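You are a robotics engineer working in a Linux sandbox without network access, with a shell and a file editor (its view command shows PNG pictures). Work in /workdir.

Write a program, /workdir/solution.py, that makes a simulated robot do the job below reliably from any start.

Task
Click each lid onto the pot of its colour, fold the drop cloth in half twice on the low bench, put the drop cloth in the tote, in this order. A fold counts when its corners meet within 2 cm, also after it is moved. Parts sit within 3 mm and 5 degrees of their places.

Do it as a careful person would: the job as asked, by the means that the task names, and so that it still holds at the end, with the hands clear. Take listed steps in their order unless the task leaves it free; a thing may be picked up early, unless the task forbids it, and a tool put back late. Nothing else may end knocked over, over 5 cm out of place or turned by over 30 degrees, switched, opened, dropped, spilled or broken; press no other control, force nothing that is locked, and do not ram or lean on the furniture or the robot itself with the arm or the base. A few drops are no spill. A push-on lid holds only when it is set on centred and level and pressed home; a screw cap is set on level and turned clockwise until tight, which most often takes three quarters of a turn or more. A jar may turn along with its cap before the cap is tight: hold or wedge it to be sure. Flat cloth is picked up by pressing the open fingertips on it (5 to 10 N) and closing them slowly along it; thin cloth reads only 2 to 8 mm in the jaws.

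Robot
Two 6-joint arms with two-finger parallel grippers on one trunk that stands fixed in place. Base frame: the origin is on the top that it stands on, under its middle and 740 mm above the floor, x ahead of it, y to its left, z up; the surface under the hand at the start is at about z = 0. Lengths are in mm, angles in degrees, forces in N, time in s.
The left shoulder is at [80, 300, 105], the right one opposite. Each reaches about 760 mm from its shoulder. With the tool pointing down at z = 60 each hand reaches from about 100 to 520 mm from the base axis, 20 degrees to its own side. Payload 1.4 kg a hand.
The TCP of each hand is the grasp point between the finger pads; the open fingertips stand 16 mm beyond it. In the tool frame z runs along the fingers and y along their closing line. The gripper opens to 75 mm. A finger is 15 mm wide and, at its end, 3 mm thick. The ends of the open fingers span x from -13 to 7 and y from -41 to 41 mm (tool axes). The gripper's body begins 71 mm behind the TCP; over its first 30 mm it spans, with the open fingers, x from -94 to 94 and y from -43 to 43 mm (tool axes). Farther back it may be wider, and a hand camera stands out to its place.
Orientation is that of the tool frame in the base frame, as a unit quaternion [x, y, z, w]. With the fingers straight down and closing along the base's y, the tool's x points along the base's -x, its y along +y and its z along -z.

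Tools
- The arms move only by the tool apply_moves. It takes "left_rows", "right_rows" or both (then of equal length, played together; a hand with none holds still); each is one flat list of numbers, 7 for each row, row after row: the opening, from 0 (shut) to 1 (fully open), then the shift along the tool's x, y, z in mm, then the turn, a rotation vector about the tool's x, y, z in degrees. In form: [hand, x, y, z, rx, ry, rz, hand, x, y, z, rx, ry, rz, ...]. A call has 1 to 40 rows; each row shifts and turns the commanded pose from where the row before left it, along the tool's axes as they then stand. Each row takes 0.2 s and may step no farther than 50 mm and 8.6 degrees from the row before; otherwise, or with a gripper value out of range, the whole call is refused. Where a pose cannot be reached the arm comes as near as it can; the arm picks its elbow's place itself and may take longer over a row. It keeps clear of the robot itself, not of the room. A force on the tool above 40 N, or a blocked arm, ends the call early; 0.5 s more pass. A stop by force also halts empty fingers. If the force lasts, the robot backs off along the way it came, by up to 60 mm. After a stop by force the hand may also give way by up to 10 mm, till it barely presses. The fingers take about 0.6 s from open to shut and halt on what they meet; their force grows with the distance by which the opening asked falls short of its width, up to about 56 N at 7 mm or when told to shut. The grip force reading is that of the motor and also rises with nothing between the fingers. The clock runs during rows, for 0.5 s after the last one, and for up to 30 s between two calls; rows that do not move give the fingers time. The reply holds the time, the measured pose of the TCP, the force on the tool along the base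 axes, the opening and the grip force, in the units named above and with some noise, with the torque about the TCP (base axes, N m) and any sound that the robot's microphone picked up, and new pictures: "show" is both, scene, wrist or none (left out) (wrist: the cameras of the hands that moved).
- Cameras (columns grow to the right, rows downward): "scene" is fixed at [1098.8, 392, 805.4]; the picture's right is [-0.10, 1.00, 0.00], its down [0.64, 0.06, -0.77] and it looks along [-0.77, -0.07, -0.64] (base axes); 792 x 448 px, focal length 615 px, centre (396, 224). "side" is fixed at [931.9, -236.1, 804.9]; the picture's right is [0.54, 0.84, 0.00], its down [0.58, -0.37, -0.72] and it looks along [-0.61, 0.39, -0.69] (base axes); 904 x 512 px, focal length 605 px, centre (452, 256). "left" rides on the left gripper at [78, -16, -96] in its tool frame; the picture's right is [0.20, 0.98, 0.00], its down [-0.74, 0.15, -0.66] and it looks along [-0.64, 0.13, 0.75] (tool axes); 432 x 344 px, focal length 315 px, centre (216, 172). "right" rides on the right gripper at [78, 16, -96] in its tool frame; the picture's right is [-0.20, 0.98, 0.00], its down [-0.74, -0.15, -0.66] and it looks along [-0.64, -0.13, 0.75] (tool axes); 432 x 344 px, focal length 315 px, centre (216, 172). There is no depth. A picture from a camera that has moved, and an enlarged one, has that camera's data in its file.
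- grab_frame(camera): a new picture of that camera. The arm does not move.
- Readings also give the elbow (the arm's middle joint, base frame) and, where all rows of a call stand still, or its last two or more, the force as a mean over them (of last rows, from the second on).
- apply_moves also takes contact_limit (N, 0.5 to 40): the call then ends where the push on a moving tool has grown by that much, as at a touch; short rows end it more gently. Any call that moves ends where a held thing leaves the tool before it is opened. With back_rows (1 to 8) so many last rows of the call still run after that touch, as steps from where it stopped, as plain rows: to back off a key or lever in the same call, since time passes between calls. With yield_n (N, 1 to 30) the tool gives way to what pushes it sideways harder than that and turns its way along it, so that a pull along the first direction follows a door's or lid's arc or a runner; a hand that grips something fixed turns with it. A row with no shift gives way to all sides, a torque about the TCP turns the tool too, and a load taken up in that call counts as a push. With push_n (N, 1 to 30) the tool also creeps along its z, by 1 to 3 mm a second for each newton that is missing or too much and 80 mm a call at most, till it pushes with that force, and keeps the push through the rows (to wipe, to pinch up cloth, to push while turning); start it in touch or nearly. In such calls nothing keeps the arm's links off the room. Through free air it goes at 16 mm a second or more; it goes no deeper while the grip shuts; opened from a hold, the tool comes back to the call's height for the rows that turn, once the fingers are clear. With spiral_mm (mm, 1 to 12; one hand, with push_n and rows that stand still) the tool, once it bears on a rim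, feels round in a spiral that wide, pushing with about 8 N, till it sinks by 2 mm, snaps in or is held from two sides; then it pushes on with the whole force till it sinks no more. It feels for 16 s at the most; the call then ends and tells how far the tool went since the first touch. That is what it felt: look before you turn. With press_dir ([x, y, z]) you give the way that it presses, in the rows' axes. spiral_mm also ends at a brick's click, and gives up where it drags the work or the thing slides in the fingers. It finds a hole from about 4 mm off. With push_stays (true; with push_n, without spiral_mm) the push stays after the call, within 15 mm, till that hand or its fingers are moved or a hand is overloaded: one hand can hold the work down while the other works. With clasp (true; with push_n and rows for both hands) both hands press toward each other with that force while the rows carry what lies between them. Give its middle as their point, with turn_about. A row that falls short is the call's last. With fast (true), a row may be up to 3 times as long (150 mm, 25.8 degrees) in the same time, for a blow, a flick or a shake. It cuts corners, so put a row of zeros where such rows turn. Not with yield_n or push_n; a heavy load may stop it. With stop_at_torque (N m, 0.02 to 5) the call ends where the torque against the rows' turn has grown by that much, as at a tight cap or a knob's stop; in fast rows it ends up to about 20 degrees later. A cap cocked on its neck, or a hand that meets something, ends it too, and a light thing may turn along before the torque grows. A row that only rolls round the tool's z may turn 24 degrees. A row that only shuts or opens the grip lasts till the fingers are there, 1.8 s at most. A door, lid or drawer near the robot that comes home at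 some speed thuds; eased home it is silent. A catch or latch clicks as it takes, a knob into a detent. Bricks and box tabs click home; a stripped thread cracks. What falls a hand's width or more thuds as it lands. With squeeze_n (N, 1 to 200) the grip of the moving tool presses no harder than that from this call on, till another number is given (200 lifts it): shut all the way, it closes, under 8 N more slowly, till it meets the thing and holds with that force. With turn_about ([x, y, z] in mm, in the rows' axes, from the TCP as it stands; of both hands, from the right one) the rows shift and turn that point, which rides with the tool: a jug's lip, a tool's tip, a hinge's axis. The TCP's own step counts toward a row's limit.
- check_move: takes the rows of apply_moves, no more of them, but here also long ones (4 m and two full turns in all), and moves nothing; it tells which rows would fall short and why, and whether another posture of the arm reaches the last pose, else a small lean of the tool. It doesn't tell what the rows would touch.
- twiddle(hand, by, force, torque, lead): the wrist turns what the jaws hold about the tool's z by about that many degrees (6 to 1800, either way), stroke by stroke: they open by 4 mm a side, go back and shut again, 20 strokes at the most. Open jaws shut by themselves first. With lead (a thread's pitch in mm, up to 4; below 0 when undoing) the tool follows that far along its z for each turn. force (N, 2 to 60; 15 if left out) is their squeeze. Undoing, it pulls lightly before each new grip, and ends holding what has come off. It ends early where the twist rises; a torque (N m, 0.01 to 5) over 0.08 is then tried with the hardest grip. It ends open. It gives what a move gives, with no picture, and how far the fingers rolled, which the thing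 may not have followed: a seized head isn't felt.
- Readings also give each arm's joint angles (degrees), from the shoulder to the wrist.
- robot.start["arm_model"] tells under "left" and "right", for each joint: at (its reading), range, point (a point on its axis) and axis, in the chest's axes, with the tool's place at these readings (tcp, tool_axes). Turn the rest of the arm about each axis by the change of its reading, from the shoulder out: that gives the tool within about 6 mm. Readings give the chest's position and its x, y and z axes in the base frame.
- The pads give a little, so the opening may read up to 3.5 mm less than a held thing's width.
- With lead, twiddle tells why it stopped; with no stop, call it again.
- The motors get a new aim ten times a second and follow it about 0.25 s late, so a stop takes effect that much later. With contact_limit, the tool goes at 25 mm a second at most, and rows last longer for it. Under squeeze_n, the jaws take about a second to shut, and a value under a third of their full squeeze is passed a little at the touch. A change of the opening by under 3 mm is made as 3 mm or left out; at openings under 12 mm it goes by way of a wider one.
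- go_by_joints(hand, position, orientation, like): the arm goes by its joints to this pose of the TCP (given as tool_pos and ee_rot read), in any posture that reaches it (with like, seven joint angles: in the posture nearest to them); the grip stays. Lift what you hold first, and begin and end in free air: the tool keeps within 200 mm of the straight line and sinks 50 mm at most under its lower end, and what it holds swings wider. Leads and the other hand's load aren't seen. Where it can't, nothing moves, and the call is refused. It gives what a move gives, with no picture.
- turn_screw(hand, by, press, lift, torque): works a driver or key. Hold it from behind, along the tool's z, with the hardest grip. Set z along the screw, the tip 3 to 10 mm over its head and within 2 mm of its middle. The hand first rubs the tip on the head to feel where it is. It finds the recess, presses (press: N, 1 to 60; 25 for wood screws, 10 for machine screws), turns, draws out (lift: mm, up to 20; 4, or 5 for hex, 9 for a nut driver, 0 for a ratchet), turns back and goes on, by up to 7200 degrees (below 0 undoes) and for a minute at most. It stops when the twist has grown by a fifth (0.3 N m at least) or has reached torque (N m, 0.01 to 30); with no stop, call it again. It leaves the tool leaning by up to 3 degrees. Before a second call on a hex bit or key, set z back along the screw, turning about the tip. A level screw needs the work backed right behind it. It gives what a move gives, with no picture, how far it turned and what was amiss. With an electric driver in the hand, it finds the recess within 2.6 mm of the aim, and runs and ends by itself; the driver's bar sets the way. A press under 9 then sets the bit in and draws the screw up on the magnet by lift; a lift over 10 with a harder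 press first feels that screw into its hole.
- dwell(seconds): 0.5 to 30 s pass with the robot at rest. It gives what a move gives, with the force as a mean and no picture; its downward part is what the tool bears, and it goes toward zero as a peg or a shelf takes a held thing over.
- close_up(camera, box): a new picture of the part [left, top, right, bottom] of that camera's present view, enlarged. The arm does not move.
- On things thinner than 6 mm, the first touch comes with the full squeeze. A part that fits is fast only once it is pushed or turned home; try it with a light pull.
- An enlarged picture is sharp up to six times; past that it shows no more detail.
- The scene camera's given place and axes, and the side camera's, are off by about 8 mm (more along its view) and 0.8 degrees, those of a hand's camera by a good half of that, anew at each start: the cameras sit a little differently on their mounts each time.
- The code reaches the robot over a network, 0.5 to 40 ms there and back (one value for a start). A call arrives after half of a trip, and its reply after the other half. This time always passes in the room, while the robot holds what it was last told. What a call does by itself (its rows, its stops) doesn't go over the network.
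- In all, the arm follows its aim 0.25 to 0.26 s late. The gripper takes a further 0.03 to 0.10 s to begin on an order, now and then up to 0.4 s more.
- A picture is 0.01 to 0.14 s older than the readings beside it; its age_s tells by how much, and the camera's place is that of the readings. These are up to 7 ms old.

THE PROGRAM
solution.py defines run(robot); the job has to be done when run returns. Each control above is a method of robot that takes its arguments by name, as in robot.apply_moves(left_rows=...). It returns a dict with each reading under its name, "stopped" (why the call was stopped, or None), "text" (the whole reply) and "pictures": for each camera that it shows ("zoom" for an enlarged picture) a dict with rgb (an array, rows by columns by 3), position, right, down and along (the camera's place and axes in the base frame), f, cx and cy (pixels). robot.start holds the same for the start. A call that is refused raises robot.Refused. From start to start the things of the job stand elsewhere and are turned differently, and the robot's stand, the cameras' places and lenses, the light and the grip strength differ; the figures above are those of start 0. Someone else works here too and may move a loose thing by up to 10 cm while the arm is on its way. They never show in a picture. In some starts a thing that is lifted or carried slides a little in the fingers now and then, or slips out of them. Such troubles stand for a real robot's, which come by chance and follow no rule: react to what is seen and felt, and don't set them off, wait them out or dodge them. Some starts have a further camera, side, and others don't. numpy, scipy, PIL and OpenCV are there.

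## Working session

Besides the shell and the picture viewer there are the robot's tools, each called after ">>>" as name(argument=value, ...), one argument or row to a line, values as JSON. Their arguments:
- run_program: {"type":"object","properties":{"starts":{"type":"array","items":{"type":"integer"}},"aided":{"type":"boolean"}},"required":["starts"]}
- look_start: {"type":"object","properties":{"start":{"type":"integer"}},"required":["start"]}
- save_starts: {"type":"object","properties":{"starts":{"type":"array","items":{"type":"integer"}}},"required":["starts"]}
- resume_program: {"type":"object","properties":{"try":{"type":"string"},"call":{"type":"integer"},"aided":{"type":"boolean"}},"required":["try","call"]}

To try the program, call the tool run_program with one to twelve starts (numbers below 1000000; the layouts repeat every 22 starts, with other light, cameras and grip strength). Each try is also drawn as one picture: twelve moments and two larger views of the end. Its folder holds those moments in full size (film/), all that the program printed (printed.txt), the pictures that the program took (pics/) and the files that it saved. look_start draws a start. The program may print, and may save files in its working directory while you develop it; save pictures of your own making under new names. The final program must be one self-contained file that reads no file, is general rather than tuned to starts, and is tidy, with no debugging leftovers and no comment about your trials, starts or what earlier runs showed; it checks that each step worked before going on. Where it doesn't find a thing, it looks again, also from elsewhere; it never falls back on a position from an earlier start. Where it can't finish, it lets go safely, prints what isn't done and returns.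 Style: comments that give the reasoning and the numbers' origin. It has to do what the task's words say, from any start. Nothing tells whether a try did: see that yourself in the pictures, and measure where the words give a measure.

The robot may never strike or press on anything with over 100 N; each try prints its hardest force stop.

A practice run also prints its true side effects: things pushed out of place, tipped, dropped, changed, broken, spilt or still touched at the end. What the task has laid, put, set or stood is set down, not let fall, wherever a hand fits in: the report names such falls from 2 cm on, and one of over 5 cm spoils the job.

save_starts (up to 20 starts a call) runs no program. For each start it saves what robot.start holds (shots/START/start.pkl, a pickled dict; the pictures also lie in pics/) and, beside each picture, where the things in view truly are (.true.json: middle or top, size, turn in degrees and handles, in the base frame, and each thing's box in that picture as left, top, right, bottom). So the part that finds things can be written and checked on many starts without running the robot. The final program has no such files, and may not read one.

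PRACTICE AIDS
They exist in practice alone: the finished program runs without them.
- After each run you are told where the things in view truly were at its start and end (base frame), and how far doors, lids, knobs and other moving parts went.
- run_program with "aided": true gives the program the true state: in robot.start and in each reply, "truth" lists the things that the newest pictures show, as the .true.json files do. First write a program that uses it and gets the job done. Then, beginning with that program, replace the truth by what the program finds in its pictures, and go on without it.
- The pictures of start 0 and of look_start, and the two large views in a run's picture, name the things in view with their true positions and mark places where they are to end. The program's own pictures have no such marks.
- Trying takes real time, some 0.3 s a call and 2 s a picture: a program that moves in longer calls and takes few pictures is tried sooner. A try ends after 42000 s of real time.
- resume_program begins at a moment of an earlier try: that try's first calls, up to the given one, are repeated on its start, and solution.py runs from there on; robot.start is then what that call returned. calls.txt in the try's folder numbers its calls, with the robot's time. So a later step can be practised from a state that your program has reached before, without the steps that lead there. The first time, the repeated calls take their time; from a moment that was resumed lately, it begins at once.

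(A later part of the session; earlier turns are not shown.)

```bash
cd /workdir; cp -r src bak/src_112; wc -l src/*; cat src/i_fold.py | head -420
```

```text
   336 src/a_core.py
   311 src/b_motion.py
   383 src/c_sight.py
   403 src/d_survey.py
   329 src/e_lids.py
   246 src/f_hands.py
   257 src/g_chart.py
   597 src/h_spread.py
   600 src/i_fold.py
   182 src/j_stow.py
    39 src/z_run.py
  3683 total


# ----------------------------------------------------------------------------
# Folding: the cloth hangs by one edge, its lower half is dragged onto the bench,
# and the hands come back over it to the lower edge.
# ----------------------------------------------------------------------------

HALF_LONG = LENGTH / 2 - 4  # the bend takes up a little
# A hanging edge digs in and rolls under, unless it is dragged for about 100 mm while it barely
# bears on the bench. The hands' way for that: ahead of where the edge comes to lie, and up from
# where it just touches.
DRAG_WAY = ((-85, 8), (115, -52))
# For the second fold the hands lift the far side and so drag the near one toward them, to about
# this far from where the far side lay. There the far hand reaches it.
DRAGGED = 190.0
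# The hands' stops, as ahead, in from the side's ends, up and the share of their turn: from where
# the far side lay, and then from the near one. The arc keeps the cloth taut, or it would crease
# short of its middle. The side itself stays slack, or its hem would stay flopped over.
SIDE_WAY = ((35, 30, 45, 0), (0, 30, 110, 0.1), (-30, 30, 190, 0.25))
ARC_OVER = ((-155, 30, 150, 0.45), (-105, 30, 125, 0.65))
ARC_DOWN = ((-80, 30, 98, 0.85), (-58, 28, 64, 1), (-42, 22, 40, 1))
ARC_END = ((-26, 22, 22, 1),)
# The corners have to meet within 20 mm, of which the stack's height takes some.
GAP_ALLOWED = 17.0
PATIENCE = 1700.0  # s on the robot's clock, after which the cloth gets no new attempt


def outline_fits(charts, frames, pairs):
    """For each frame, how many of these pairs of places show cloth and wood, in this order."""
    # 1 is cloth, -1 wood, 0 unseen.
    evidence = np.clip(sum(2 * chart.cloth - chart.seen for chart in charts), -1, 1)
    return sum(np.maximum(np.minimum(charts[0].at(evidence, frames(*inner)),
                                     -charts[0].at(evidence, frames(*outer))), 0)
               for inner, outer in pairs)


def fit_edge(charts, frame, width):
    """The frame near this one whose open edge and sides part cloth from wood best, or None."""
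    ahead, across, skew = grid(np.arange(-100, 171, 5), np.arange(-70, 71, 5), np.arange(-32, 33, 2) * DEG)
    frames = Frames(frame(ahead, width / 2 + across), frame.yaw + skew, frame.side)
    frames.origin = frames(0, -width / 2)
    if not charts:
        return None
    pairs = [((7, at), (-7, at)) for at in np.linspace(10, width - 10, 20)]
    pairs += [((at, side + way), (at, side - way)) for at in np.linspace(10, 100, 7)
              for side, way in ((0, 7), (width, -7))]
    fits = outline_fits(charts, frames, pairs)
    fits -= np.abs(across) / 60  # with no side in view, the cloth is where it was meant to be
    near = fits > fits.max() - 1
    note('fit', fits.max(), near.sum(), frames.origin[near].mean(0), frames.origin[near].std(0), frames.yaw[near].mean() / DEG)
    if fits.max() < 8:
        return None
    return Frames(frames.origin[near].mean(0), frames.yaw[near].mean(), frame.side)


class Folder(Spreader):
    # A frame's origin is the far hand's corner of an edge; the rest of the cloth lies ahead.

    def inward(self, arm, frame):
        """The bisector of the edge's corner on this arm's side."""
        return frame.yaw + (1 if arm is self.far else -1) * frame.side * np.pi / 4

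    def corner_of(self, arm, frame, width):
        return Corner(frame(0, width * (arm is self.near)), self.inward(arm, frame))

    def frame_of(self, corners):
        """The frame whose edge runs between these two corners, and that edge's length."""
        far, near, side = corners[self.far].place, corners[self.near].place, self.near.side
        return Frames(at_height(far, 0), heading(near - far) - side * np.pi / 2, side), norm(near - far)

    def side_of(self, frame):
        """The frame of the far side of the cloth that is folded once."""
        return Frames(frame(HALF_LONG), frame.yaw + frame.side * np.pi / 2, frame.side)

    def fence(self, arm, frame, span):
        """The way from this hand to the other one on an edge."""
        return frame(0, span if arm is self.far else -span) - frame(0)

    def strain_at_corner(self, arm, frames, width, pinch, **options):
        corner = self.corner_of(arm, frames, width)
        return self.strain_at_bench(arm, pinch.place(corner), corner.inward + pinch.yaw, spread=15,
                                    opening=pinch.opening, alone=True, **options)[0]

    def strain_at_edge(self, frames):
        return sum(self.strain_at_corner(arm, frames, WIDTH, nip(1, frames.side), both_ways=True,
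                                         fence=self.fence(arm, frames, SHORT)) for arm in self.arms)

    def strain_at_end(self, frames):
        """At the end of the second fold the far arm is stretched and its wrist wound up, and the
        near arm is cramped."""
        side = self.side_of(frames)
        far, near = ((side(DRAGGED - 17, across) - arm.base)[..., :2]
                     for arm, across in ((self.far, 17), (self.near, HALF_LONG - 17)))
        roll = np.abs(wrap(heading(far) - frames.yaw + frames.side * np.pi / 4)) / DEG
        return (shortfall(-norm(far), -600, -750) / 8 + shortfall(norm(near), 260, 195) / 8
                + shortfall(-roll, -100, -150) / 4)

    def strain_of_both_folds(self, frames):
        side = self.side_of(frames)
        return self.strain_at_edge(frames) + self.strain_at_end(frames) + sum(
            self.strain_at_corner(arm, side, HALF_LONG, nip(2, -side.side)) for arm in self.arms)

    def plan_fold(self):
        """The frame in which the cloth's lower edge is to lie."""
        def lying(f):
            # No finger comes to the fold's near end, so that may lie right at the bench's edge.
            rooms = [np.min([self.room(f(ahead, share * WIDTH), 45 * share) for share in np.linspace(0, 1, 4)], 0)
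                     for ahead in (DRAG_WAY[0][0], -10, LENGTH / 4, LENGTH / 2)]
            return self.strain_at_end(f) + shortfall(rooms[0], 30, -5) / 5 + sum(
                shortfall(room, 50, 12) / 5 + shortfall(room, 25, 12) for room in rooms[1:])

        def holding(f):
            # If it must be, a hand begins its drag a little late.
            return sum(self.strain_aloft(arm, f(0.54 * LONG, across, 0.45 * LONG))
                       + np.minimum(*(self.strain_aloft(arm, f(DRAG_WAY[0][0] + late, across, LONG - 20)) + late / 2
                                      for late in (0, 30)))
                       for arm, across in ((self.far, 22), (self.near, WIDTH - 22)))

        def folding(f):
            return sum(self.strain_of_both_folds(Frames(f(ahead), f.yaw, f.side))
                       for ahead in (-10, 15)) / 2 - self.strain_at_end(f)

        return cheapest(self.frames(np.arange(-45, 46, 5), 10), lying, holding, folding)

    def carry_edge(self, frame, width, span, stops, sags=(0, 0), **options):
        """Takes the held edge through these places (ahead, up); each hand lower by its sag."""
        ways = {arm: [frame(ahead, (width + side * span) / 2, up - sag) for ahead, up in stops]
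                for arm, side, sag in zip((self.far, self.near), (-1, 1), sags)}
        self.carry(ways, **options)

    def look_back(self, arm, frame, width):
        """The hand turns about its fingertips till its camera sees the lower edge."""
        yaw, lean, swing = grid(np.arange(60, 151, 10), np.arange(-30, 46, 10), np.arange(-45, 46, 10))
        inward = np.sign(self.inward(arm, frame) - frame.yaw)
        tools = tool_axes(frame.yaw + inward * yaw * DEG, lean * DEG, swing * DEG)
        q, mount = arm.for_tip(arm.tip, tools), self.mounts[arm]
        edge = frame(*grid(np.array([-40, 20, 80]), np.linspace(-30, width + 30, 9)))
        seen = (edge - arm.tip) @ tools @ mount.tool.T + mount.tcp + mount.tool @ TIP
        # The shut fingers hide a wedge below their tips.
        across, down = np.moveaxis(mount.pixel(seen) - mount.pixel(mount.tcp + mount.tool @ TIP), -1, 0)
        share = (mount.shows(seen, 8) & (np.abs(across) > 0.6 * down + 15)).mean(1)
        cost = (30 * (1 - share) + yaw / 30 + np.hypot(lean, swing) / 20
                + shortfall(arm.room_in_joints(q) / DEG, 12, 5)
                + shortfall(self.gap_between(arm, q), 40, 20) / 4)
        best = cost.argmin()
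        note('look back', arm.name, cost[best], share[best], yaw[best], lean[best], swing[best])
        if np.isfinite(cost[best]) and share[best] > 0.15:
            _, axes = pose_line(arm.pose, (arm.pose[0], tools[best]))
            path = arm.for_tip(arm.tip, axes)
            self.follow({arm: path if arm.room_in_joints(path).min() > 0 else joint_line(arm.q, q[best])})
            return self.hand_shot(arm)
        return None

    def lay_lower_half(self, frame, width, span, hang, sags, wishes):
        """Gives the frame in which the lower edge has come to lie, if it shows."""
        (back, high), (ahead, low) = DRAG_WAY
        self.carry_edge(frame, width, span, [(back, hang + 30)], sags, wishes=wishes, speed=180,
                        rest=2, ease=GENTLY)
        see(self, 'hang')
        for stops in ([(back + 3, hang + high), (ahead, hang + low), (0.55 * hang, 0.5 * hang)],
                      [(0.38 * hang, 0.28 * hang)]):
            self.carry_edge(frame, width, span, stops, sags, speed=130)
            shots = [self.look_back(arm, frame, width) for arm in (self.far, self.near)]
            laid = fit_edge([self.chart(shot, frame(50, width / 2), width / 2 + 130, 2.5)
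                             for shot in shots if shot], frame, width)
            if laid:
                break
        see(self, 'half')
        return laid

    def chart_below(self, arm, corner, half, jutting):
        """The view of a corner from a hand that holds cloth inward of it, jutting out of the jaws."""
        chart = self.chart(self.hand_shot(arm), corner.place, half, 0.9)
        chart.hide(arm.tip - jutting * along(corner.inward), along(corner.inward))
        return chart

    def leaves_layer(self, arm, corner):
        """Raises a pinch, inward so that it draws at nothing, and tells whether cloth still lies there."""
        inward = along(corner.inward)
        self.carry({arm: [arm.tip + 30 * UP + 45 * inward]}, speed=80)
        chart = self.chart_below(arm, corner, 70, 28)
        offsets = chart.places - corner.place
        wedge = offsets @ inward > np.abs(offsets @ np.cross(UP, inward)) - 8
        note('behind', chart.cloth[wedge].sum() * chart.step ** 2, 'of', chart.seen[wedge].sum())
        see(self, 'raised', arm, corner, False)
        return chart.cloth[wedge].sum() * chart.step ** 2 > 100

    def approach_stack(self, arm, corner, pinch, **options):
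        """Brings the open fingers over a corner that lies about there. Gives it as seen, and
        their attitude."""
        for _ in range(4):
            tool, chart = self.approach(arm, corner, pinch, **options)
            seen = chart.stack(corner, 40)
            if seen and norm(seen.place - corner.place) < 25:
                return seen, tool
            if not seen:
                self.set_jaws({arm: JAW})
                shot = self.look_at(arm, corner.place, corner.inward, self.drapes(50))
                seen = shot and self.chart(shot, corner.place, 170).stack(corner, 105)
            corner = seen or corner
        raise Trouble("a corner of the cloth is not in sight")

    def take_stack(self, arm, corner, pinch, leave=None, **options):
        """Pinches a stack's corner, and checks that a layer is left there or none, if told which.
        Gives the corner as seen."""
        ease = 0.0
        for variant in pinch.variants():
            variant.tilt -= ease
            corner, tool = self.approach_stack(arm, corner, variant, **options)
            if self.close_on(arm, corner, variant, tool):
                tip = arm.tip
                # Two layers never read less than 1.8 mm, but a single one may read more.
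                if leave is None or leave == (arm.opening < 1.75 or self.leaves_layer(arm, corner)):
                    return corner
                self.carry({arm: [at_height(tip, 18), at_height(tip, 7)]}, speed=50, rest=1)
                self.let_go([arm], 45)
                self.pat({arm: corner})
                ease += 4.5 * DEG * leave
        raise Trouble("a corner of the cloth is not to be had")

    def find_lower_corners(self, frame, width, span):
        """The hands creep back toward the lower edge till their cameras have its corners from
        close by. The held edge stays slack; taut, its hem would flop over and dig in."""
        found = {}
        for ahead, up in ((75, 50), (50, 35), (35, 25)):
            self.carry_edge(frame, width, span - 16, [(ahead, up)], speed=80)
            shifts = []
            for arm in self.arms:
                expected = self.corner_of(arm, frame, width)
                corner = self.chart_below(arm, expected, 115, 8).stack(expected, 45 if found else 70)
                note('lower', arm.name, expected.place, corner)
                if corner:
                    shifts.append(corner.place - expected.place)
                if corner and corner.hemmed:
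                    found[arm] = corner
            if shifts:
                frame = Frames(frame.origin + np.mean(shifts, 0), frame.yaw, frame.side)
        return found

    def span_of(self, width):
        """The hands' distance when they hold an edge of this width."""
        return width - sum(arm.hold.inset[0] for arm in self.arms)

    def double_over(self, frame, width, strain, both_ways=False):
        """Brings the held edge over the lower one. Gives that one's corners, if they lie flat
        and where the strain of what follows is low."""
        arms, span, hang = (self.far, self.near), self.span_of(width), LONG - 11
        wishes = {arm: self.plan_touch(arm, frame(25, (width + side * span) / 2),
                                       self.inward(arm, frame) + arm.hold.yaw, alone=True, both_ways=both_ways,
                                       fence=self.fence(arm, frame, span))
                  for arm, side in zip(arms, (-1, 1))}
        aimed, missed, least = frame, [], strain(frame)[0]
        sags = np.zeros(2)  # how much lower each hand must go
        for attempt in range(7):
            if self.near.tip[2] < 300:
                self.carry_edge(aimed, width, span - 15, [(60, 120), (130, 0.75 * hang), (20, hang + 30)],
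                                wishes=wishes, speed=180)
            laid = self.lay_lower_half(aimed, width, span, hang, sags, wishes) or frame
            if max(norm(laid(0, at) - frame(0, at)) for at in (0, width)) < 50 + 10 * attempt:
                # Held cloth hangs straight down, so the hands must stay lower than they are
                # ahead, or the bend rolls too far.
                stops = [(0.5 * hang, 0.45 * hang), (0.3 * hang, 0.26 * hang)]
                self.carry_edge(laid, width, span - 16, stops[int(laid.measure(self.near.tip)[0] < 0.4 * hang):],
                                speed=130)
                lower = self.find_lower_corners(laid, width, span)
                missed += [arm for arm in arms if arm not in lower]
                if max(map(missed.count, arms)) > 1:
                    break
                if len(lower) == 2:
                    laid = self.frame_of(lower)[0]
                    note('strain', strain(laid)[0], 'planned', least)
                    if strain(laid)[0] < least + 10 * (1 + attempt):
                        return lower
            # A side that hangs short touches late, and so lands too far ahead.
            ahead, across = np.transpose([frame.measure(laid(0, at)) - [0, at] for at in (0, width)])
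            note('laid', ahead, across, 'sags', sags)
            # It lands 2 mm farther back for each mm of sag, and a tilt swings it sideways.
            change = np.clip(sags + 0.45 * ahead, -45, 85) - sags
            sags = sags + change
            aimed = Frames(aimed(0, -across.mean() - 1.5 * (change[0] - change[1])), frame.yaw, frame.side)
        # Either that hold is twisted after all, or the corner below it has a lasting crease.
        max(arms, key=missed.count).hold.fit = False
        return None

    def change_ends(self, lower):
        """The hands put their worn holds down and nip the lower corners. Gives their distance."""
        frame, width = self.frame_of(lower)
        self.carry_edge(frame, width, self.span_of(width), [(130, 80), (145, 30)], speed=130)
        self.let_go(self.arms, 45)
        see(self, 'put')
        self.pat(lower)
        taken = {arm: self.take_stack(arm, lower[arm], nip(1, frame.side), spread=15, both_ways=True,
                                      fence=self.fence(arm, frame, width - 20))
                 for arm in (self.far, self.near)}
        for arm in self.arms:
            arm.hold.neat = arm.hold.fit = True
        see(self, 'nipped')
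        return self.frame_of(taken)[1]

    def lower_onto(self, lower, layers, shift=0.0):
        """Brings the held corners down on these, or so far beside them. The held cloth may draw
        the lower one along, so this gives its corners as they lie in the end."""
        def tips(up):
            return {arm: c.place + shift + turn(2, c.inward) @ arm.hold.inset + (up + layers) * UP + self.floor
                    for arm, c in lower.items()}

        self.carry({arm: [tip] for arm, tip in tips(16).items()}, speed=50, rest=1)
        before = lower
        lower = {arm: self.chart_below(arm, corner, 80, 8).stack(corner, 14) or corner
                 for arm, corner in lower.items()}
        note('drawn along', [(lower[arm].place - before[arm].place) @ turn(2, before[arm].inward) for arm in lower])
        self.carry({arm: [tip] for arm, tip in tips(7).items()}, speed=50, rest=1)
        for arm, tip in tips(5).items():
            self.settle(arm, tip, 2, 3)
            note('placed', arm.name, arm.tip - tip, 'yaw off', wrap(yaw_of(arm.pose[1]) - lower[arm].inward - arm.hold.yaw) / DEG, 'inset', arm.hold.inset, 'lower', lower[arm])
            see(self, 'placed', arm, lower[arm])
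        return lower

    def pat(self, corners):
        """A pinch leaves its corner curled up. The hands stroke it outward and down."""
        def move(speed, *stops):
            self.carry({arm: [c.place + self.floor + inset * along(c.inward) + up * UP for inset, up in stops]
                        for arm, c in corners.items()}, speed=speed, rest=1)

        self.set_jaws({arm: 14 for arm in corners}, 2)
        move(90, (46, 40), (44, 19))
        move(40, (20, 10), (14, 3))
        for arm in corners:
            self.bear(arm, -6 * UP)
            note('pat', arm.name, (arm.tip - corners[arm].place) @ turn(2, corners[arm].inward), self.reply[arm.name + '_force'])
            self.bear(arm, 0 * UP, 2)
        move(90, (12, 20), (12, 45))
        self.set_jaws({arm: 45 for arm in corners})

    # -- checking the corners ---------------------------------------------------

    def measure_stack(self, arm, corner, layers):
        """A stack's corner as seen from above, with its top layer's if that shows."""
        self.set_jaws({arm: JAW})
        for distance, reach in ((220, 45), (340, 110), (220, 45)):
            shot = self.look_at(arm, corner.place + 20 * along(corner.inward), corner.inward,
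                                self.drapes(35), distance)
            seen = shot and self.chart(shot, corner.place, reach + 80).stack(corner, reach)
            corner = seen or corner
            if seen and distance < 300:
                shot = self.enlarge(shot, box_corners(corner.place + 35 * along(corner.inward), [70, 70, 5]))
                chart = self.chart(shot, corner.place, 110, 0.5, layers * LAYER - 1)
                corner = chart.stack(corner, 15) or corner
                corner.top = chart.top_corner(corner)
                see(self, 'measured %s' % (None if corner.top is None else corner.top @ turn(2, corner.inward)), arm, corner, False)
                break
        return corner

    def look_over(self, arm, lower, layers):
        """Measures a corner that has just been laid on the lower one. That is covered as far as
        the outline has grown, less the 3 mm that the pat draws the whole stack along."""
        seen = self.chart(self.hand_shot(arm), lower.place, 100, 0.9, LAYER).stack(lower, 40) or lower
        see(self, 'over %s' % ((seen.place - lower.place) @ turn(2, lower.inward)), arm, lower, False)
        stack = self.measure_stack(arm, seen, layers)
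        grown = np.maximum(lower.edges @ (lower.place - seen.place) - 3, 0)
        if layers == 2 and stack.top is not None:
            grown *= lower.edges @ stack.top < 4
        stack.under = lower.under + grown @ lower.edges
        note('gap', arm.name, stack.gap, 'under', (stack.under @ turn(2, stack.inward)).round().tolist())
        return stack

    def lay_again(self, stacks):
        """Takes the top layer off by its corners, far enough for the fold to roll either way,
        and brings it back. Gives the lower corners."""
        frame, width = self.frame_of(stacks)
        for arm in (self.far, self.near):
            self.take_stack(arm, stacks[arm], skim(frame.side, stacks[arm]), leave=True, spread=15,
                            both_ways=True, fence=self.fence(arm, frame, width - 20))
        span = self.span_of(width)
        self.carry_edge(frame, width, span - 16, [(70, 45), (260, 185), (235, 210), (140, 120)], speed=130)
        lower = self.find_lower_corners(frame, width, span)
        if len(lower) < 2:
            raise Trouble("the cloth's lower edge does not lie flat")
        return lower

    def begin_anew(self, why):
        """Gives up an attempt that has gone badly, if there is time for some more."""
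        if self.reply["clock"] < 0.7 * PATIENCE:
            raise Trouble(why)

    def fold_once(self):
        """Gives the two pairs of open corners."""
        if self.stowed:
            self.take_out()
        frame = self.plan_fold()
        for _ in range(3):
            self.take_short_edge()
            save(self, 'short')
            lower = self.double_over(frame, WIDTH, self.strain_at_edge, both_ways=True)
            if lower:
                width = self.change_ends(lower)
                save(self, 'nipped', width=width, frame=frame)
                lower = self.double_over(frame, width, self.strain_of_both_folds)
            if lower:
                break
        else:
            raise Trouble("the cloth's lower edge does not lie flat")
        return self.match_corners(lower)

    def match_corners(self, lower):
        """A corner unfolds a little differently each time it is let go, so the top layer is laid
        again till both corners meet closely; that leaves room for the errors still to come."""
        for allowed in (11.5, 12, 13, 14, 16):
            lower = self.lower_onto(lower, 2)
            self.let_go(self.arms, 45)
            self.pat(lower)
            stacks = {arm: self.look_over(arm, lower[arm], 2) for arm in self.arms}
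            see(self, 'patted')
            if max(stack.gap for stack in stacks.values()) < allowed:
                break
            if allowed < 16:
                lower = self.lay_again(stacks)
        else:
            self.begin_anew("the cloth's corners do not meet")
        self.among(self.drapes(50), lambda: self.park(stacks[self.far].place[None], [self.far]))
```

```bash
cd /workdir; cat src/i_fold.py | tail -n +421
```

```text
        save(self, 'once', lower=stacks)
        return stacks

    # -- the second fold ------------------------------------------------------

    def upright(self, arm, tip, yaw, last, beside=None, fence=None):
        """The posture for the fingertips at this place and about this yaw that tilts the hand
        least, and keeps off the other arm's posture or behind a fence."""
        off, tilt, way = grid(np.arange(-45, 46, 15), np.arange(0, 61, 6), np.arange(0, 360, 20))
        tools = (from_rotvec(np.cross(along(way * DEG), UP) * tilt[:, None] * DEG)
                 @ tool_axes(yaw + off * DEG))
        # Out of reach, the hand stays short of the place.
        for short in (0, 15, 30, 45, 60):
            q = arm.for_tip(tip - short * unit(at_height(tip - arm.base, 0)), tools)
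            cost = (np.abs(off) / 5 + tilt / 8 + shortfall(arm.room_in_joints(q) / DEG, 14, 5) / 2
                    + np.nan_to_num(norm(q - last)) / (30 * DEG))
            if fence is not None:
                cost += shortfall(norm(fence) - self.bulge(arm, tools, fence, 10), 90, 40) / 8
            good = np.isfinite(cost)
            q, cost = q[good], cost[good]
            if good.any():
                cost += shortfall(self.clearance(arm, q, 30, touch=30), 20, 5) / 3
                if beside is not None:
                    cost += shortfall(self.gap_between(arm, q, beside), 35, 5) / 3
            if np.isfinite(cost).any():
                return q[cost.argmin()]
        raise Trouble(f"the {arm.name} hand finds no room over the cloth")

    def turn_over(self, side, stops, speed=100):
        """Takes the held side through its stops: the far and the near hand's places, and how much
        of the turn is done. A nip stays untwisted if its hand makes a quarter turn on the way."""
        far, near = self.far, self.near
        postures = {arm: [arm.q] for arm in (far, near)}
        for far_tip, near_tip, turned in stops:
            yaws = {arm: self.inward(arm, side) + 2 * turned * (side.yaw - self.inward(arm, side))
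                    - side.side * np.pi / 2 for arm in postures}
            postures[far].append(self.upright(far, far_tip, yaws[far], postures[far][-1],
                                              fence=near_tip - far_tip))
            postures[near].append(self.upright(near, near_tip, yaws[near], postures[near][-1],
                                               beside=postures[far][-1]))
        paths = {arm: through(postures[arm], 10) for arm in postures}
        note('turn', stops[-1], 'gap', self.gap_between(far, paths[far], paths[near]).min(), [np.arccos(-a.forward(paths[a][9::10])[1][:, 2, 2]) / DEG for a in paths])
        if not self.follow(paths, speed, rest=1):
            raise Trouble(f"the cloth was not carried through: {self.stop}")

    def turn_side(self, side, stops):
        """The same for stops that are given from the side's frame."""
        self.turn_over(side, [(side(ahead, inset, up), side(ahead, HALF_LONG - inset, up), turned)
                              for ahead, inset, up, turned in stops])

    def take_side(self, side, stack):
        """Nips the far side's two corners: the open ones first, since the other pinch draws at
        the cloth and could part them. Gives the side's frame as seen."""
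        far, near, pinch = self.far, self.near, nip(2, -side.side)
        corners = {arm: self.corner_of(arm, side, HALF_LONG) for arm in self.arms}
        between = nip(2, -side.side, stack.known.mean(0))
        seen = self.take_stack(near, corners[near], between, leave=False, spread=15)
        # A nip's inner fingertip draws the whole cloth along.
        corners[far].place += seen.place - corners[near].place - 15 * along(seen.inward)
        corners[near], place = seen, pinch.place(corners[far])
        tool = self.plan_touch(far, place, corners[far].inward + pinch.yaw, spread=25,
                               opening=pinch.opening, alone=True)
        aside = self.upright(near, between.place(seen) + 14 * UP, yaw_of(near.pose[1]), near.q,
                             beside=far.for_tip(place + 20 * UP, tool))
        self.follow({near: joint_line(near.q, aside)}, 80)
        corners[far] = self.take_stack(far, corners[far], pinch, spread=25)
        side, width = self.frame_of(corners)
        return Frames(side(0, (width - HALF_LONG) / 2), side.yaw, side.side)

    def find_stacks(self, side):
        """The hands creep down their arc while their cameras find the lower side's corners."""
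        edge, found = Frames(side(DRAGGED), side.yaw + np.pi, -side.side), {}
        for stop in ARC_DOWN:
            self.turn_side(Frames(edge.origin, side.yaw, side.side), [stop])
            for arm in self.arms:
                expected = self.corner_of(arm, edge, HALF_LONG)
                seen = self.chart(self.hand_shot(arm), expected.place, 110, 1.0).stack(expected, 45)
                if seen:
                    found[arm] = seen
            if found:
                edge.origin = edge.origin + np.mean([
                    corner.place - self.corner_of(arm, edge, HALF_LONG).place for arm, corner in found.items()], 0)
            see(self, 'creep')
        return {arm: found.get(arm) or self.corner_of(arm, edge, HALF_LONG) for arm in self.arms}

    def fold_again(self, stacks):
        """Gives the corners of the side where the two halves meet."""
        side = self.take_side(self.side_of(self.frame_of(stacks)[0]), stacks[self.far])
        see(self, 'side')
        self.turn_side(side, SIDE_WAY)
        see(self, 'dragged')
        self.turn_side(Frames(side(DRAGGED), side.yaw, side.side), ARC_OVER)
        lower = self.find_stacks(side)
        lower[self.near].under = stacks[self.near].known
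        stack = self.end_fold(lower)
        see(self, 'laid')
        save(self, 'twice', lower={**lower, self.near: stack})
        lower[self.near] = self.match_stack(self.near, stack, sure=False)
        return lower

    def end_fold(self, lower):
        """Lays the held side on this one. Gives the stack of the open corners."""
        far, near = self.far, self.near
        # The open corners matter most, so the hands go by them.
        edge, width = self.frame_of(lower)
        edge.origin = edge(0, width - HALF_LONG)
        self.turn_side(edge, ARC_END)
        # The far hand lets go first, so that the side is never taut between the two.
        far.wish = far.pose[1]
        self.carry({far: [edge(-20, 20, 14)]}, speed=50, rest=1)
        self.lift_off([far])
        self.carry({far: [at_height(far.tip, 110)]})
        self.among(self.drapes(50), lambda: self.park(lower[far].place[None], [far]))
        self.follow({near: joint_line(near.q, self.upright(near, near.tip, yaw_of(near.pose[1]), near.q))}, 80)
        near.wish = near.pose[1]
        near.hold.inset *= [0.8, -1, 1]  # turned over, with the outer layer a little short
        corner = self.chart_below(near, lower[near], 80, 8).stack(lower[near], 20) or lower[near]
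        corner = self.lower_onto({near: corner}, 5, corner.under.mean(0))[near]
        self.lift_off([near])
        see(self, 'let', near, corner)
        self.pat({near: corner})
        return self.look_over(near, corner, 4)

    def look_under(self, arm, stack):
        """Folds the held top of a stack back. Gives the corner of the rest, if there is one."""
        inward, apex = along(stack.inward), stack.place + self.floor
        self.carry({arm: [arm.tip + 20 * inward + 30 * UP, apex + 90 * inward + 55 * UP]}, speed=80, rest=1)
        shot = self.enlarge(self.hand_shot(arm), box_corners(apex + 25 * inward, [60, 60, 5]))
        chart = self.chart(shot, apex, 110, 0.5, 2 * LAYER)
        chart.hide(arm.tip - 8 * inward, inward)
        rest = chart.stack(stack, 30)
        if rest:
            rest.top = chart.top_corner(rest)
            # The lower half is uncovered as far as the outline has shrunk; 4 mm of that may be a slip.
            covered, shrunk = (stack.under @ stack.edges.T).min(0), stack.edges @ (rest.place - stack.place)
            left = covered - shrunk * (shrunk > 4)
            rest.under = stack.under + (left * (left > 4) - covered) @ stack.edges
            note('rest gap', rest.gap, 'covered', covered, 'shrunk', shrunk)
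        see(self, 'under %s' % (None if not rest or rest.top is None else rest.top @ turn(2, rest.inward)), arm, rest or stack, False)
        return rest

    def match_stack(self, arm, stack, sure):
        """Takes the top of the four open corners up and lays it on the middle of the rest, till they
        meet; at least once, unless the rest is sure to. Where the rest is loose itself, the top
        goes on its uppermost corner, and the next nip reaches deeper. Gives the stack."""
        pinch = skim(self.near.side, stack, -DEG)
        for allowed in np.linspace(GAP_ALLOWED - 4, GAP_ALLOWED, 7):
            if sure and stack.gap < allowed + 2 * self.stowed:
                break
            try:
                seen = self.take_stack(arm, stack, pinch, spread=15, both_ways=True)
            except Trouble:
                sure = True
                break
            tilt, rest = arm.hold.tilt, self.look_under(arm, seen)
            sure = bool(rest) and rest.gap < allowed
            if not rest:
                shift, tilt = at_height(pinch.shift, 0), tilt - 2 * DEG
            elif sure or rest.top is None:
                shift = (rest.known.min(0) + rest.known.max(0)) / 2
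            else:
                shift, tilt = rest.top, tilt + 2.5 * DEG
            rest = self.lower_onto({arm: rest or seen}, 4, shift)[arm]
            self.let_go([arm], 45)
            self.pat({arm: Corner(rest.place + shift, rest.inward)})
            stack = self.look_over(arm, rest, 4)
            see(self, 'squared')
            pinch = skim(self.near.side, stack, tilt)
        if not sure or stack.gap > GAP_ALLOWED:
            self.begin_anew("the cloth's corners do not meet")
        return stack

    def lift_off(self, arms):
        """Opens the jaws just enough for the cloth to drop out, and draws the hands straight up."""
        self.set_jaws({arm: 20 for arm in arms}, 2)
        for arm in arms:
            arm.hold = None
            arm.wish = arm.pose[1]
        self.carry({arm: [arm.tip + 45 * UP] for arm in arms}, speed=80)
        self.set_jaws({arm: 45 for arm in arms})
```

```bash
cd /workdir; cat src/j_stow.py src/z_run.py
```

```text
# ----------------------------------------------------------------------------
# Stowing: only one arm reaches into the tote. Hung from one hand the layers would fan out,
# so the hand drags the cloth over the rim, where friction keeps them together. It leads the
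# cloth by the corner where both folds meet: the rim would part the layers of an open edge.
# ----------------------------------------------------------------------------

# A packet is the frame of the folded cloth's middle. Its leading corner lies at -QUARTER.
QUARTER = np.array([WIDTH / 4, HALF_LONG / 2])
TRAIL = heading(QUARTER)  # dragged, the cloth trails this far off the packet's way ahead
HITCH = 175.0  # and it turns like a trailer of this length
SWING = 72 * DEG  # pulled more sideways than this, it would fold over
# The fingertips' way from the tote's middle: toward its far wall, along it, and up. It enters at
# one end and swings the cloth round toward the other, till its long side lies along the tote's.
# A lower hand would draw the tote along.
WAY_IN = np.array([(-150, -95, 105), (-60, -95, 115), (25, -85, 110)])
WAY_ROUND = np.array([(75, -48, 90), (96, 40, 70), (88, 116, 30)])


def entering(way, entry):
    """The same way if it enters so much nearer to the tote's middle."""
    first, last = WAY_IN[0, 1], WAY_ROUND[-1, 1]
    return way + np.outer(entry * (last - way[:, 1]) / (last - first), [0, 1, 0])


def trail(tip, tail, stops):
    """Where the cloth's tail is at each of the hand's next stops."""
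    tails = []
    for stop in stops:
        for tip in np.linspace(tip, stop, 10):
            tail = tip + HITCH * unit(at_height(tail - tip, 0))
        tails.append(tail)
    return np.array(tails)


class Stower(Folder):
    def packet_of(self, lower):
        frame, width = self.frame_of(lower)
        return Frames(frame(-QUARTER[0], width / 2), frame.yaw, frame.side)

    @staticmethod
    def packet_corner(packet, side):
        """The leading corner (-1) or the open ones (1)."""
        return Corner(packet(*side * QUARTER), packet.yaw + packet.side * np.pi / 4 + np.pi * (side > 0))

    def tote_frame(self, side):
        """The tote's middle, with the way ahead to its far long wall."""
        ahead = self.tote.axes[:, 1] * np.sign(self.tote.axes[:, 1] @ (self.tote.place - self.middle))
        return Frames(at_height(self.tote.place, 0), heading(ahead), side)

    # -- lining the cloth up with the tote --------------------------------------

    def find_packet(self, expected):
        """The folded cloth as the fixed cameras show it, about there."""
        self.among(self.drapes(50), lambda: self.park(square_round(expected.origin, 120, 60, 0)))
        charts = [self.chart(shot, expected.origin, 270, 2.5, 2 * LAYER)
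                  for shot in self.fixed_shots(box_corners(expected.origin, [250, 250, 5]))]
        ahead, across, turned = grid(*[np.arange(-100, 101, 5)] * 2, np.arange(-69, 70, 3) * DEG)
        packets = Frames(expected(ahead, across), expected.yaw + turned, expected.side)
        pairs = [(QUARTER * (out + at * out[::-1]) - 9 * out, QUARTER * (out + at * out[::-1]) + 9 * out)
                 for out in RING[::12, :2] for at in np.linspace(-0.8, 0.8, 7)]
        fits = outline_fits(charts, packets, pairs)
        best = fits > fits.max() - 1
        note('packet', fits.max(), best.sum(), packets.origin[best].mean(0), packets.yaw[best].mean() / DEG, 'expected', expected.origin, expected.yaw / DEG)
        if fits.max() < 9:
            return expected
        return Frames(packets.origin[best].mean(0), packets.yaw[best].mean(), expected.side)

    def make_room(self, packet):
        """Slides the cloth to where its leading corner is easy to take, and the others have room
        to swing round the trailer's axle."""
        x, y = grid(*[np.arange(-200, 201, 20)] * 2)
        shifts = np.c_[x, y, 0 * x]
        corners = self.packet_corner(Frames(packet.origin + shifts, packet.yaw + 0 * x, packet.side), -1)
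        places = nip(4, 1).place(corners)
        cost = (self.strain_at_bench(self.stower, places, corners.inward + np.pi / 2, 15, True, 41, alone=True)[0] / 2
                + shortfall(self.room(places + HITCH * along(corners.inward), 30), 185, 0) / 4
                + norm(shifts) / 40 + 3 * shifts.any(1))
        note('room', cost[len(cost) // 2], cost.min(), shifts[cost.argmin()])
        shift = shifts[cost.argmin()]
        if cost.min() < cost[len(cost) // 2]:
            # Drawn from ahead of its middle, the cloth does not turn.
            self.set_jaws({self.near: 30})
            if self.slide(self.near, packet.origin + 3 * LAYER * UP + 30 * unit(shift), shift, 10,
                          cloth=self.drapes(35)):
                see(self, 'shoved')
                return self.find_packet(Frames(packet.origin + shift, packet.yaw, packet.side))
        return packet

    def way_to_tote(self, tip, tail, tote, entry):
        """The hand's stops, round the cloth till that trails behind it, and on over the rim."""
        stops = [at_height(tip, 15)]
        for goal in entering(WAY_IN, entry):
            while tote.measure(stops[-1])[0] < goal[0] - 25 and len(stops) < 30:
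                pull = heading(stops[-1] - tail)
                swing = np.clip(wrap(heading(tote(*goal) - stops[-1]) - pull), -SWING, SWING)
                tip = stops[-1] + 50 * along(pull + swing)
                tail = tip + HITCH * unit(at_height(tail - tip, 0))
                stops.append(at_height(tip, np.clip(150 - self.from_tote(tip), 28, goal[2])))
        return np.array(stops)

    def plan_entry(self, tip, tail, tote):
        """The entry after which the cloth's long side ends up along the tote's. A tail that
        swings out over the bench's front edge hangs there and comes in up to 19 degrees askew."""
        def misfit(entry):
            stops = np.vstack([self.way_to_tote(tip, tail, tote, entry), tote(*entering(WAY_ROUND, entry).T)])
            tails = trail(tip, tail, stops)
            askew = 19 * DEG * np.clip((110 - self.from_front(tails).min()) / 70, 0, 1)
            return abs(heading(tote.measure(stops[-1]) - tote.measure(tails[-1])) + askew - TRAIL)

        return min(range(-20, 61, 10), key=misfit)

    def leading_side(self, corner, tote):
        """The side from which to nip this corner, so that the way winds the wrist up less."""
        tail = corner.place + HITCH * along(corner.inward)
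        stops = self.way_to_tote(corner.place, tail, tote, 0)
        rolls = heading(trail(corner.place, tail, stops) - stops) - heading(stops - self.stower.base)
        return min((-1, 1), key=lambda side: np.abs(wrap(rolls + side * np.pi / 2)).max())

    # -- over the rim -----------------------------------------------------------

    def drag(self, arm, stops, tail):
        """Leads the cloth through these stops. The hand turns along with the cloth, whose tail
        is at first in this place. Gives where it is then."""
        postures = [arm.q]
        for stop, tail in zip(stops, trail(arm.tip, tail, stops)):
            postures.append(self.upright(arm, stop, heading(tail - stop) + arm.hold.yaw, postures[-1]))
        note('clear', self.clearance(arm, through(postures, 12), touch=30).min())
        if not self.follow({arm: through(postures, 12)}, 90, rest=1):
            raise Trouble(f"the cloth was not carried through: {self.stop}")
        see(self, 'stow')
        return tail

    def cloth_on_rim(self):
        """How long a part of the tote's rim shows its colour to no fixed camera."""
        tote, middle = self.tote, Tote.HALF - Tote.WALL / 2
        turning = np.array([(1, 1), (-1, 1), (-1, -1), (1, -1), (1, 1)]) * middle
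        rim = tote.place + np.c_[through(turning, 25), np.full(100, Tote.HEIGHT)] @ tote.axes.T
        seen, blue = np.zeros((2, 100), bool)
        for shot in self.fixed_shots(box_corners(tote.place + 30 * UP, [220, 200, 30])):
            keep(self, shot, 'rim')
            near = rim[:, None] + np.vstack([4 * RING[::12], 9 * RING[::12], -8 * UP])
            seen |= shot.sees(rim)
            blue |= shot.sees(rim) & (shot.sample(shot.scores["blue"], near).max(1) > 0.4)
        note('rim', seen.sum(), np.flatnonzero(seen & ~blue))
        return (seen & ~blue).mean() * 4 * middle.sum()

    def stow(self, lower):
        """Puts the folded cloth in the tote, and sees that its corners still meet. Gives what is amiss."""
        self.look_for_tote()
        arm, packet = self.stower, self.make_room(self.find_packet(self.packet_of(lower)))
        corner, tote = self.packet_corner(packet, -1), self.tote_frame(packet.side)
        corner = self.take_stack(arm, corner, nip(4, self.leading_side(corner, tote)), spread=20)
        see(self, 'scooped')
        tail = arm.tip + HITCH * along(corner.inward)
        entry = self.plan_entry(arm.tip, tail, tote)
        stops = self.way_to_tote(arm.tip, tail, tote, entry)
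        note('entry', entry, 'way', np.array(stops).round().tolist())
        tail = self.drag(arm, stops, tail)
        self.find_tote(self.tote.place)
        tail = self.drag(arm, self.tote_frame(packet.side)(*entering(WAY_ROUND, entry).T), tail)
        # Raising the hand draws the cloth's tail in.
        for up in (130, 170):
            if self.cloth_on_rim() <= 25:
                break
            self.drag(arm, [at_height(arm.tip, up), arm.tip], tail)
        yaw = heading(tail - arm.tip) - packet.side * TRAIL
        packet = Frames(at_height(arm.tip + 125 * unit(tail - arm.tip), 0), yaw, packet.side)
        self.lift_off([arm])
        self.stowed = True
        self.carry({arm: [at_height(arm.tip - 30 * unit(at_height(arm.tip - arm.base, 0)), 130)]})
        save(self, 'in', packet=packet)
        self.look_for_tote()
        see(self, 'stowed')
        gap = self.match_stack(arm, self.measure_stack(arm, self.packet_corner(packet, 1), 4), sure=True).gap
        self.look_for_tote()
        see(self, 'end')
        if self.cloth_on_rim() > 25:
            self.begin_anew("the cloth hangs over the tote's rim")
            return ["the cloth hangs over the tote's rim"]
        return [] if gap <= GAP_ALLOWED else ["the cloth's corners are not seen to meet"]


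# ----------------------------------------------------------------------------
# The job
# ----------------------------------------------------------------------------

def put_cloth_away(worker):
    """Gives what could not be done. After a setback the cloth is taken up as it lies."""
    for attempt in itertools.count(1):
        try:
            if not any(arm.hold for arm in worker.arms):
                worker.look_for_tote()
            return worker.stow(worker.fold_again(worker.fold_once()))
        except SETBACKS as trouble:
            note('TROUBLE', trouble, '' if isinstance(trouble, Trouble) else traceback.format_exc())
            see(worker, 'trouble')
            last = worker.reply["clock"] > PATIENCE or attempt > 60
            with suppress(*SETBACKS):
                worker.regroup(last)
            if last:
                return [f"the cloth is not folded and stowed: {trouble}"]


def do_job(worker):
    """Gives what could not be done."""
    for _ in range(3):
        with suppress(*SETBACKS):
            worker.survey()
            break
    else:
        return ["the whole job, since the cameras do not find the pots"]
    undone = worker.fit_lids()
    save(worker, 'lids')
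    return undone + put_cloth_away(worker)


def run(robot):
    undone = do_job(Stower(robot))
    print("Not done: " + "; ".join(undone) if undone else "Done.")
```

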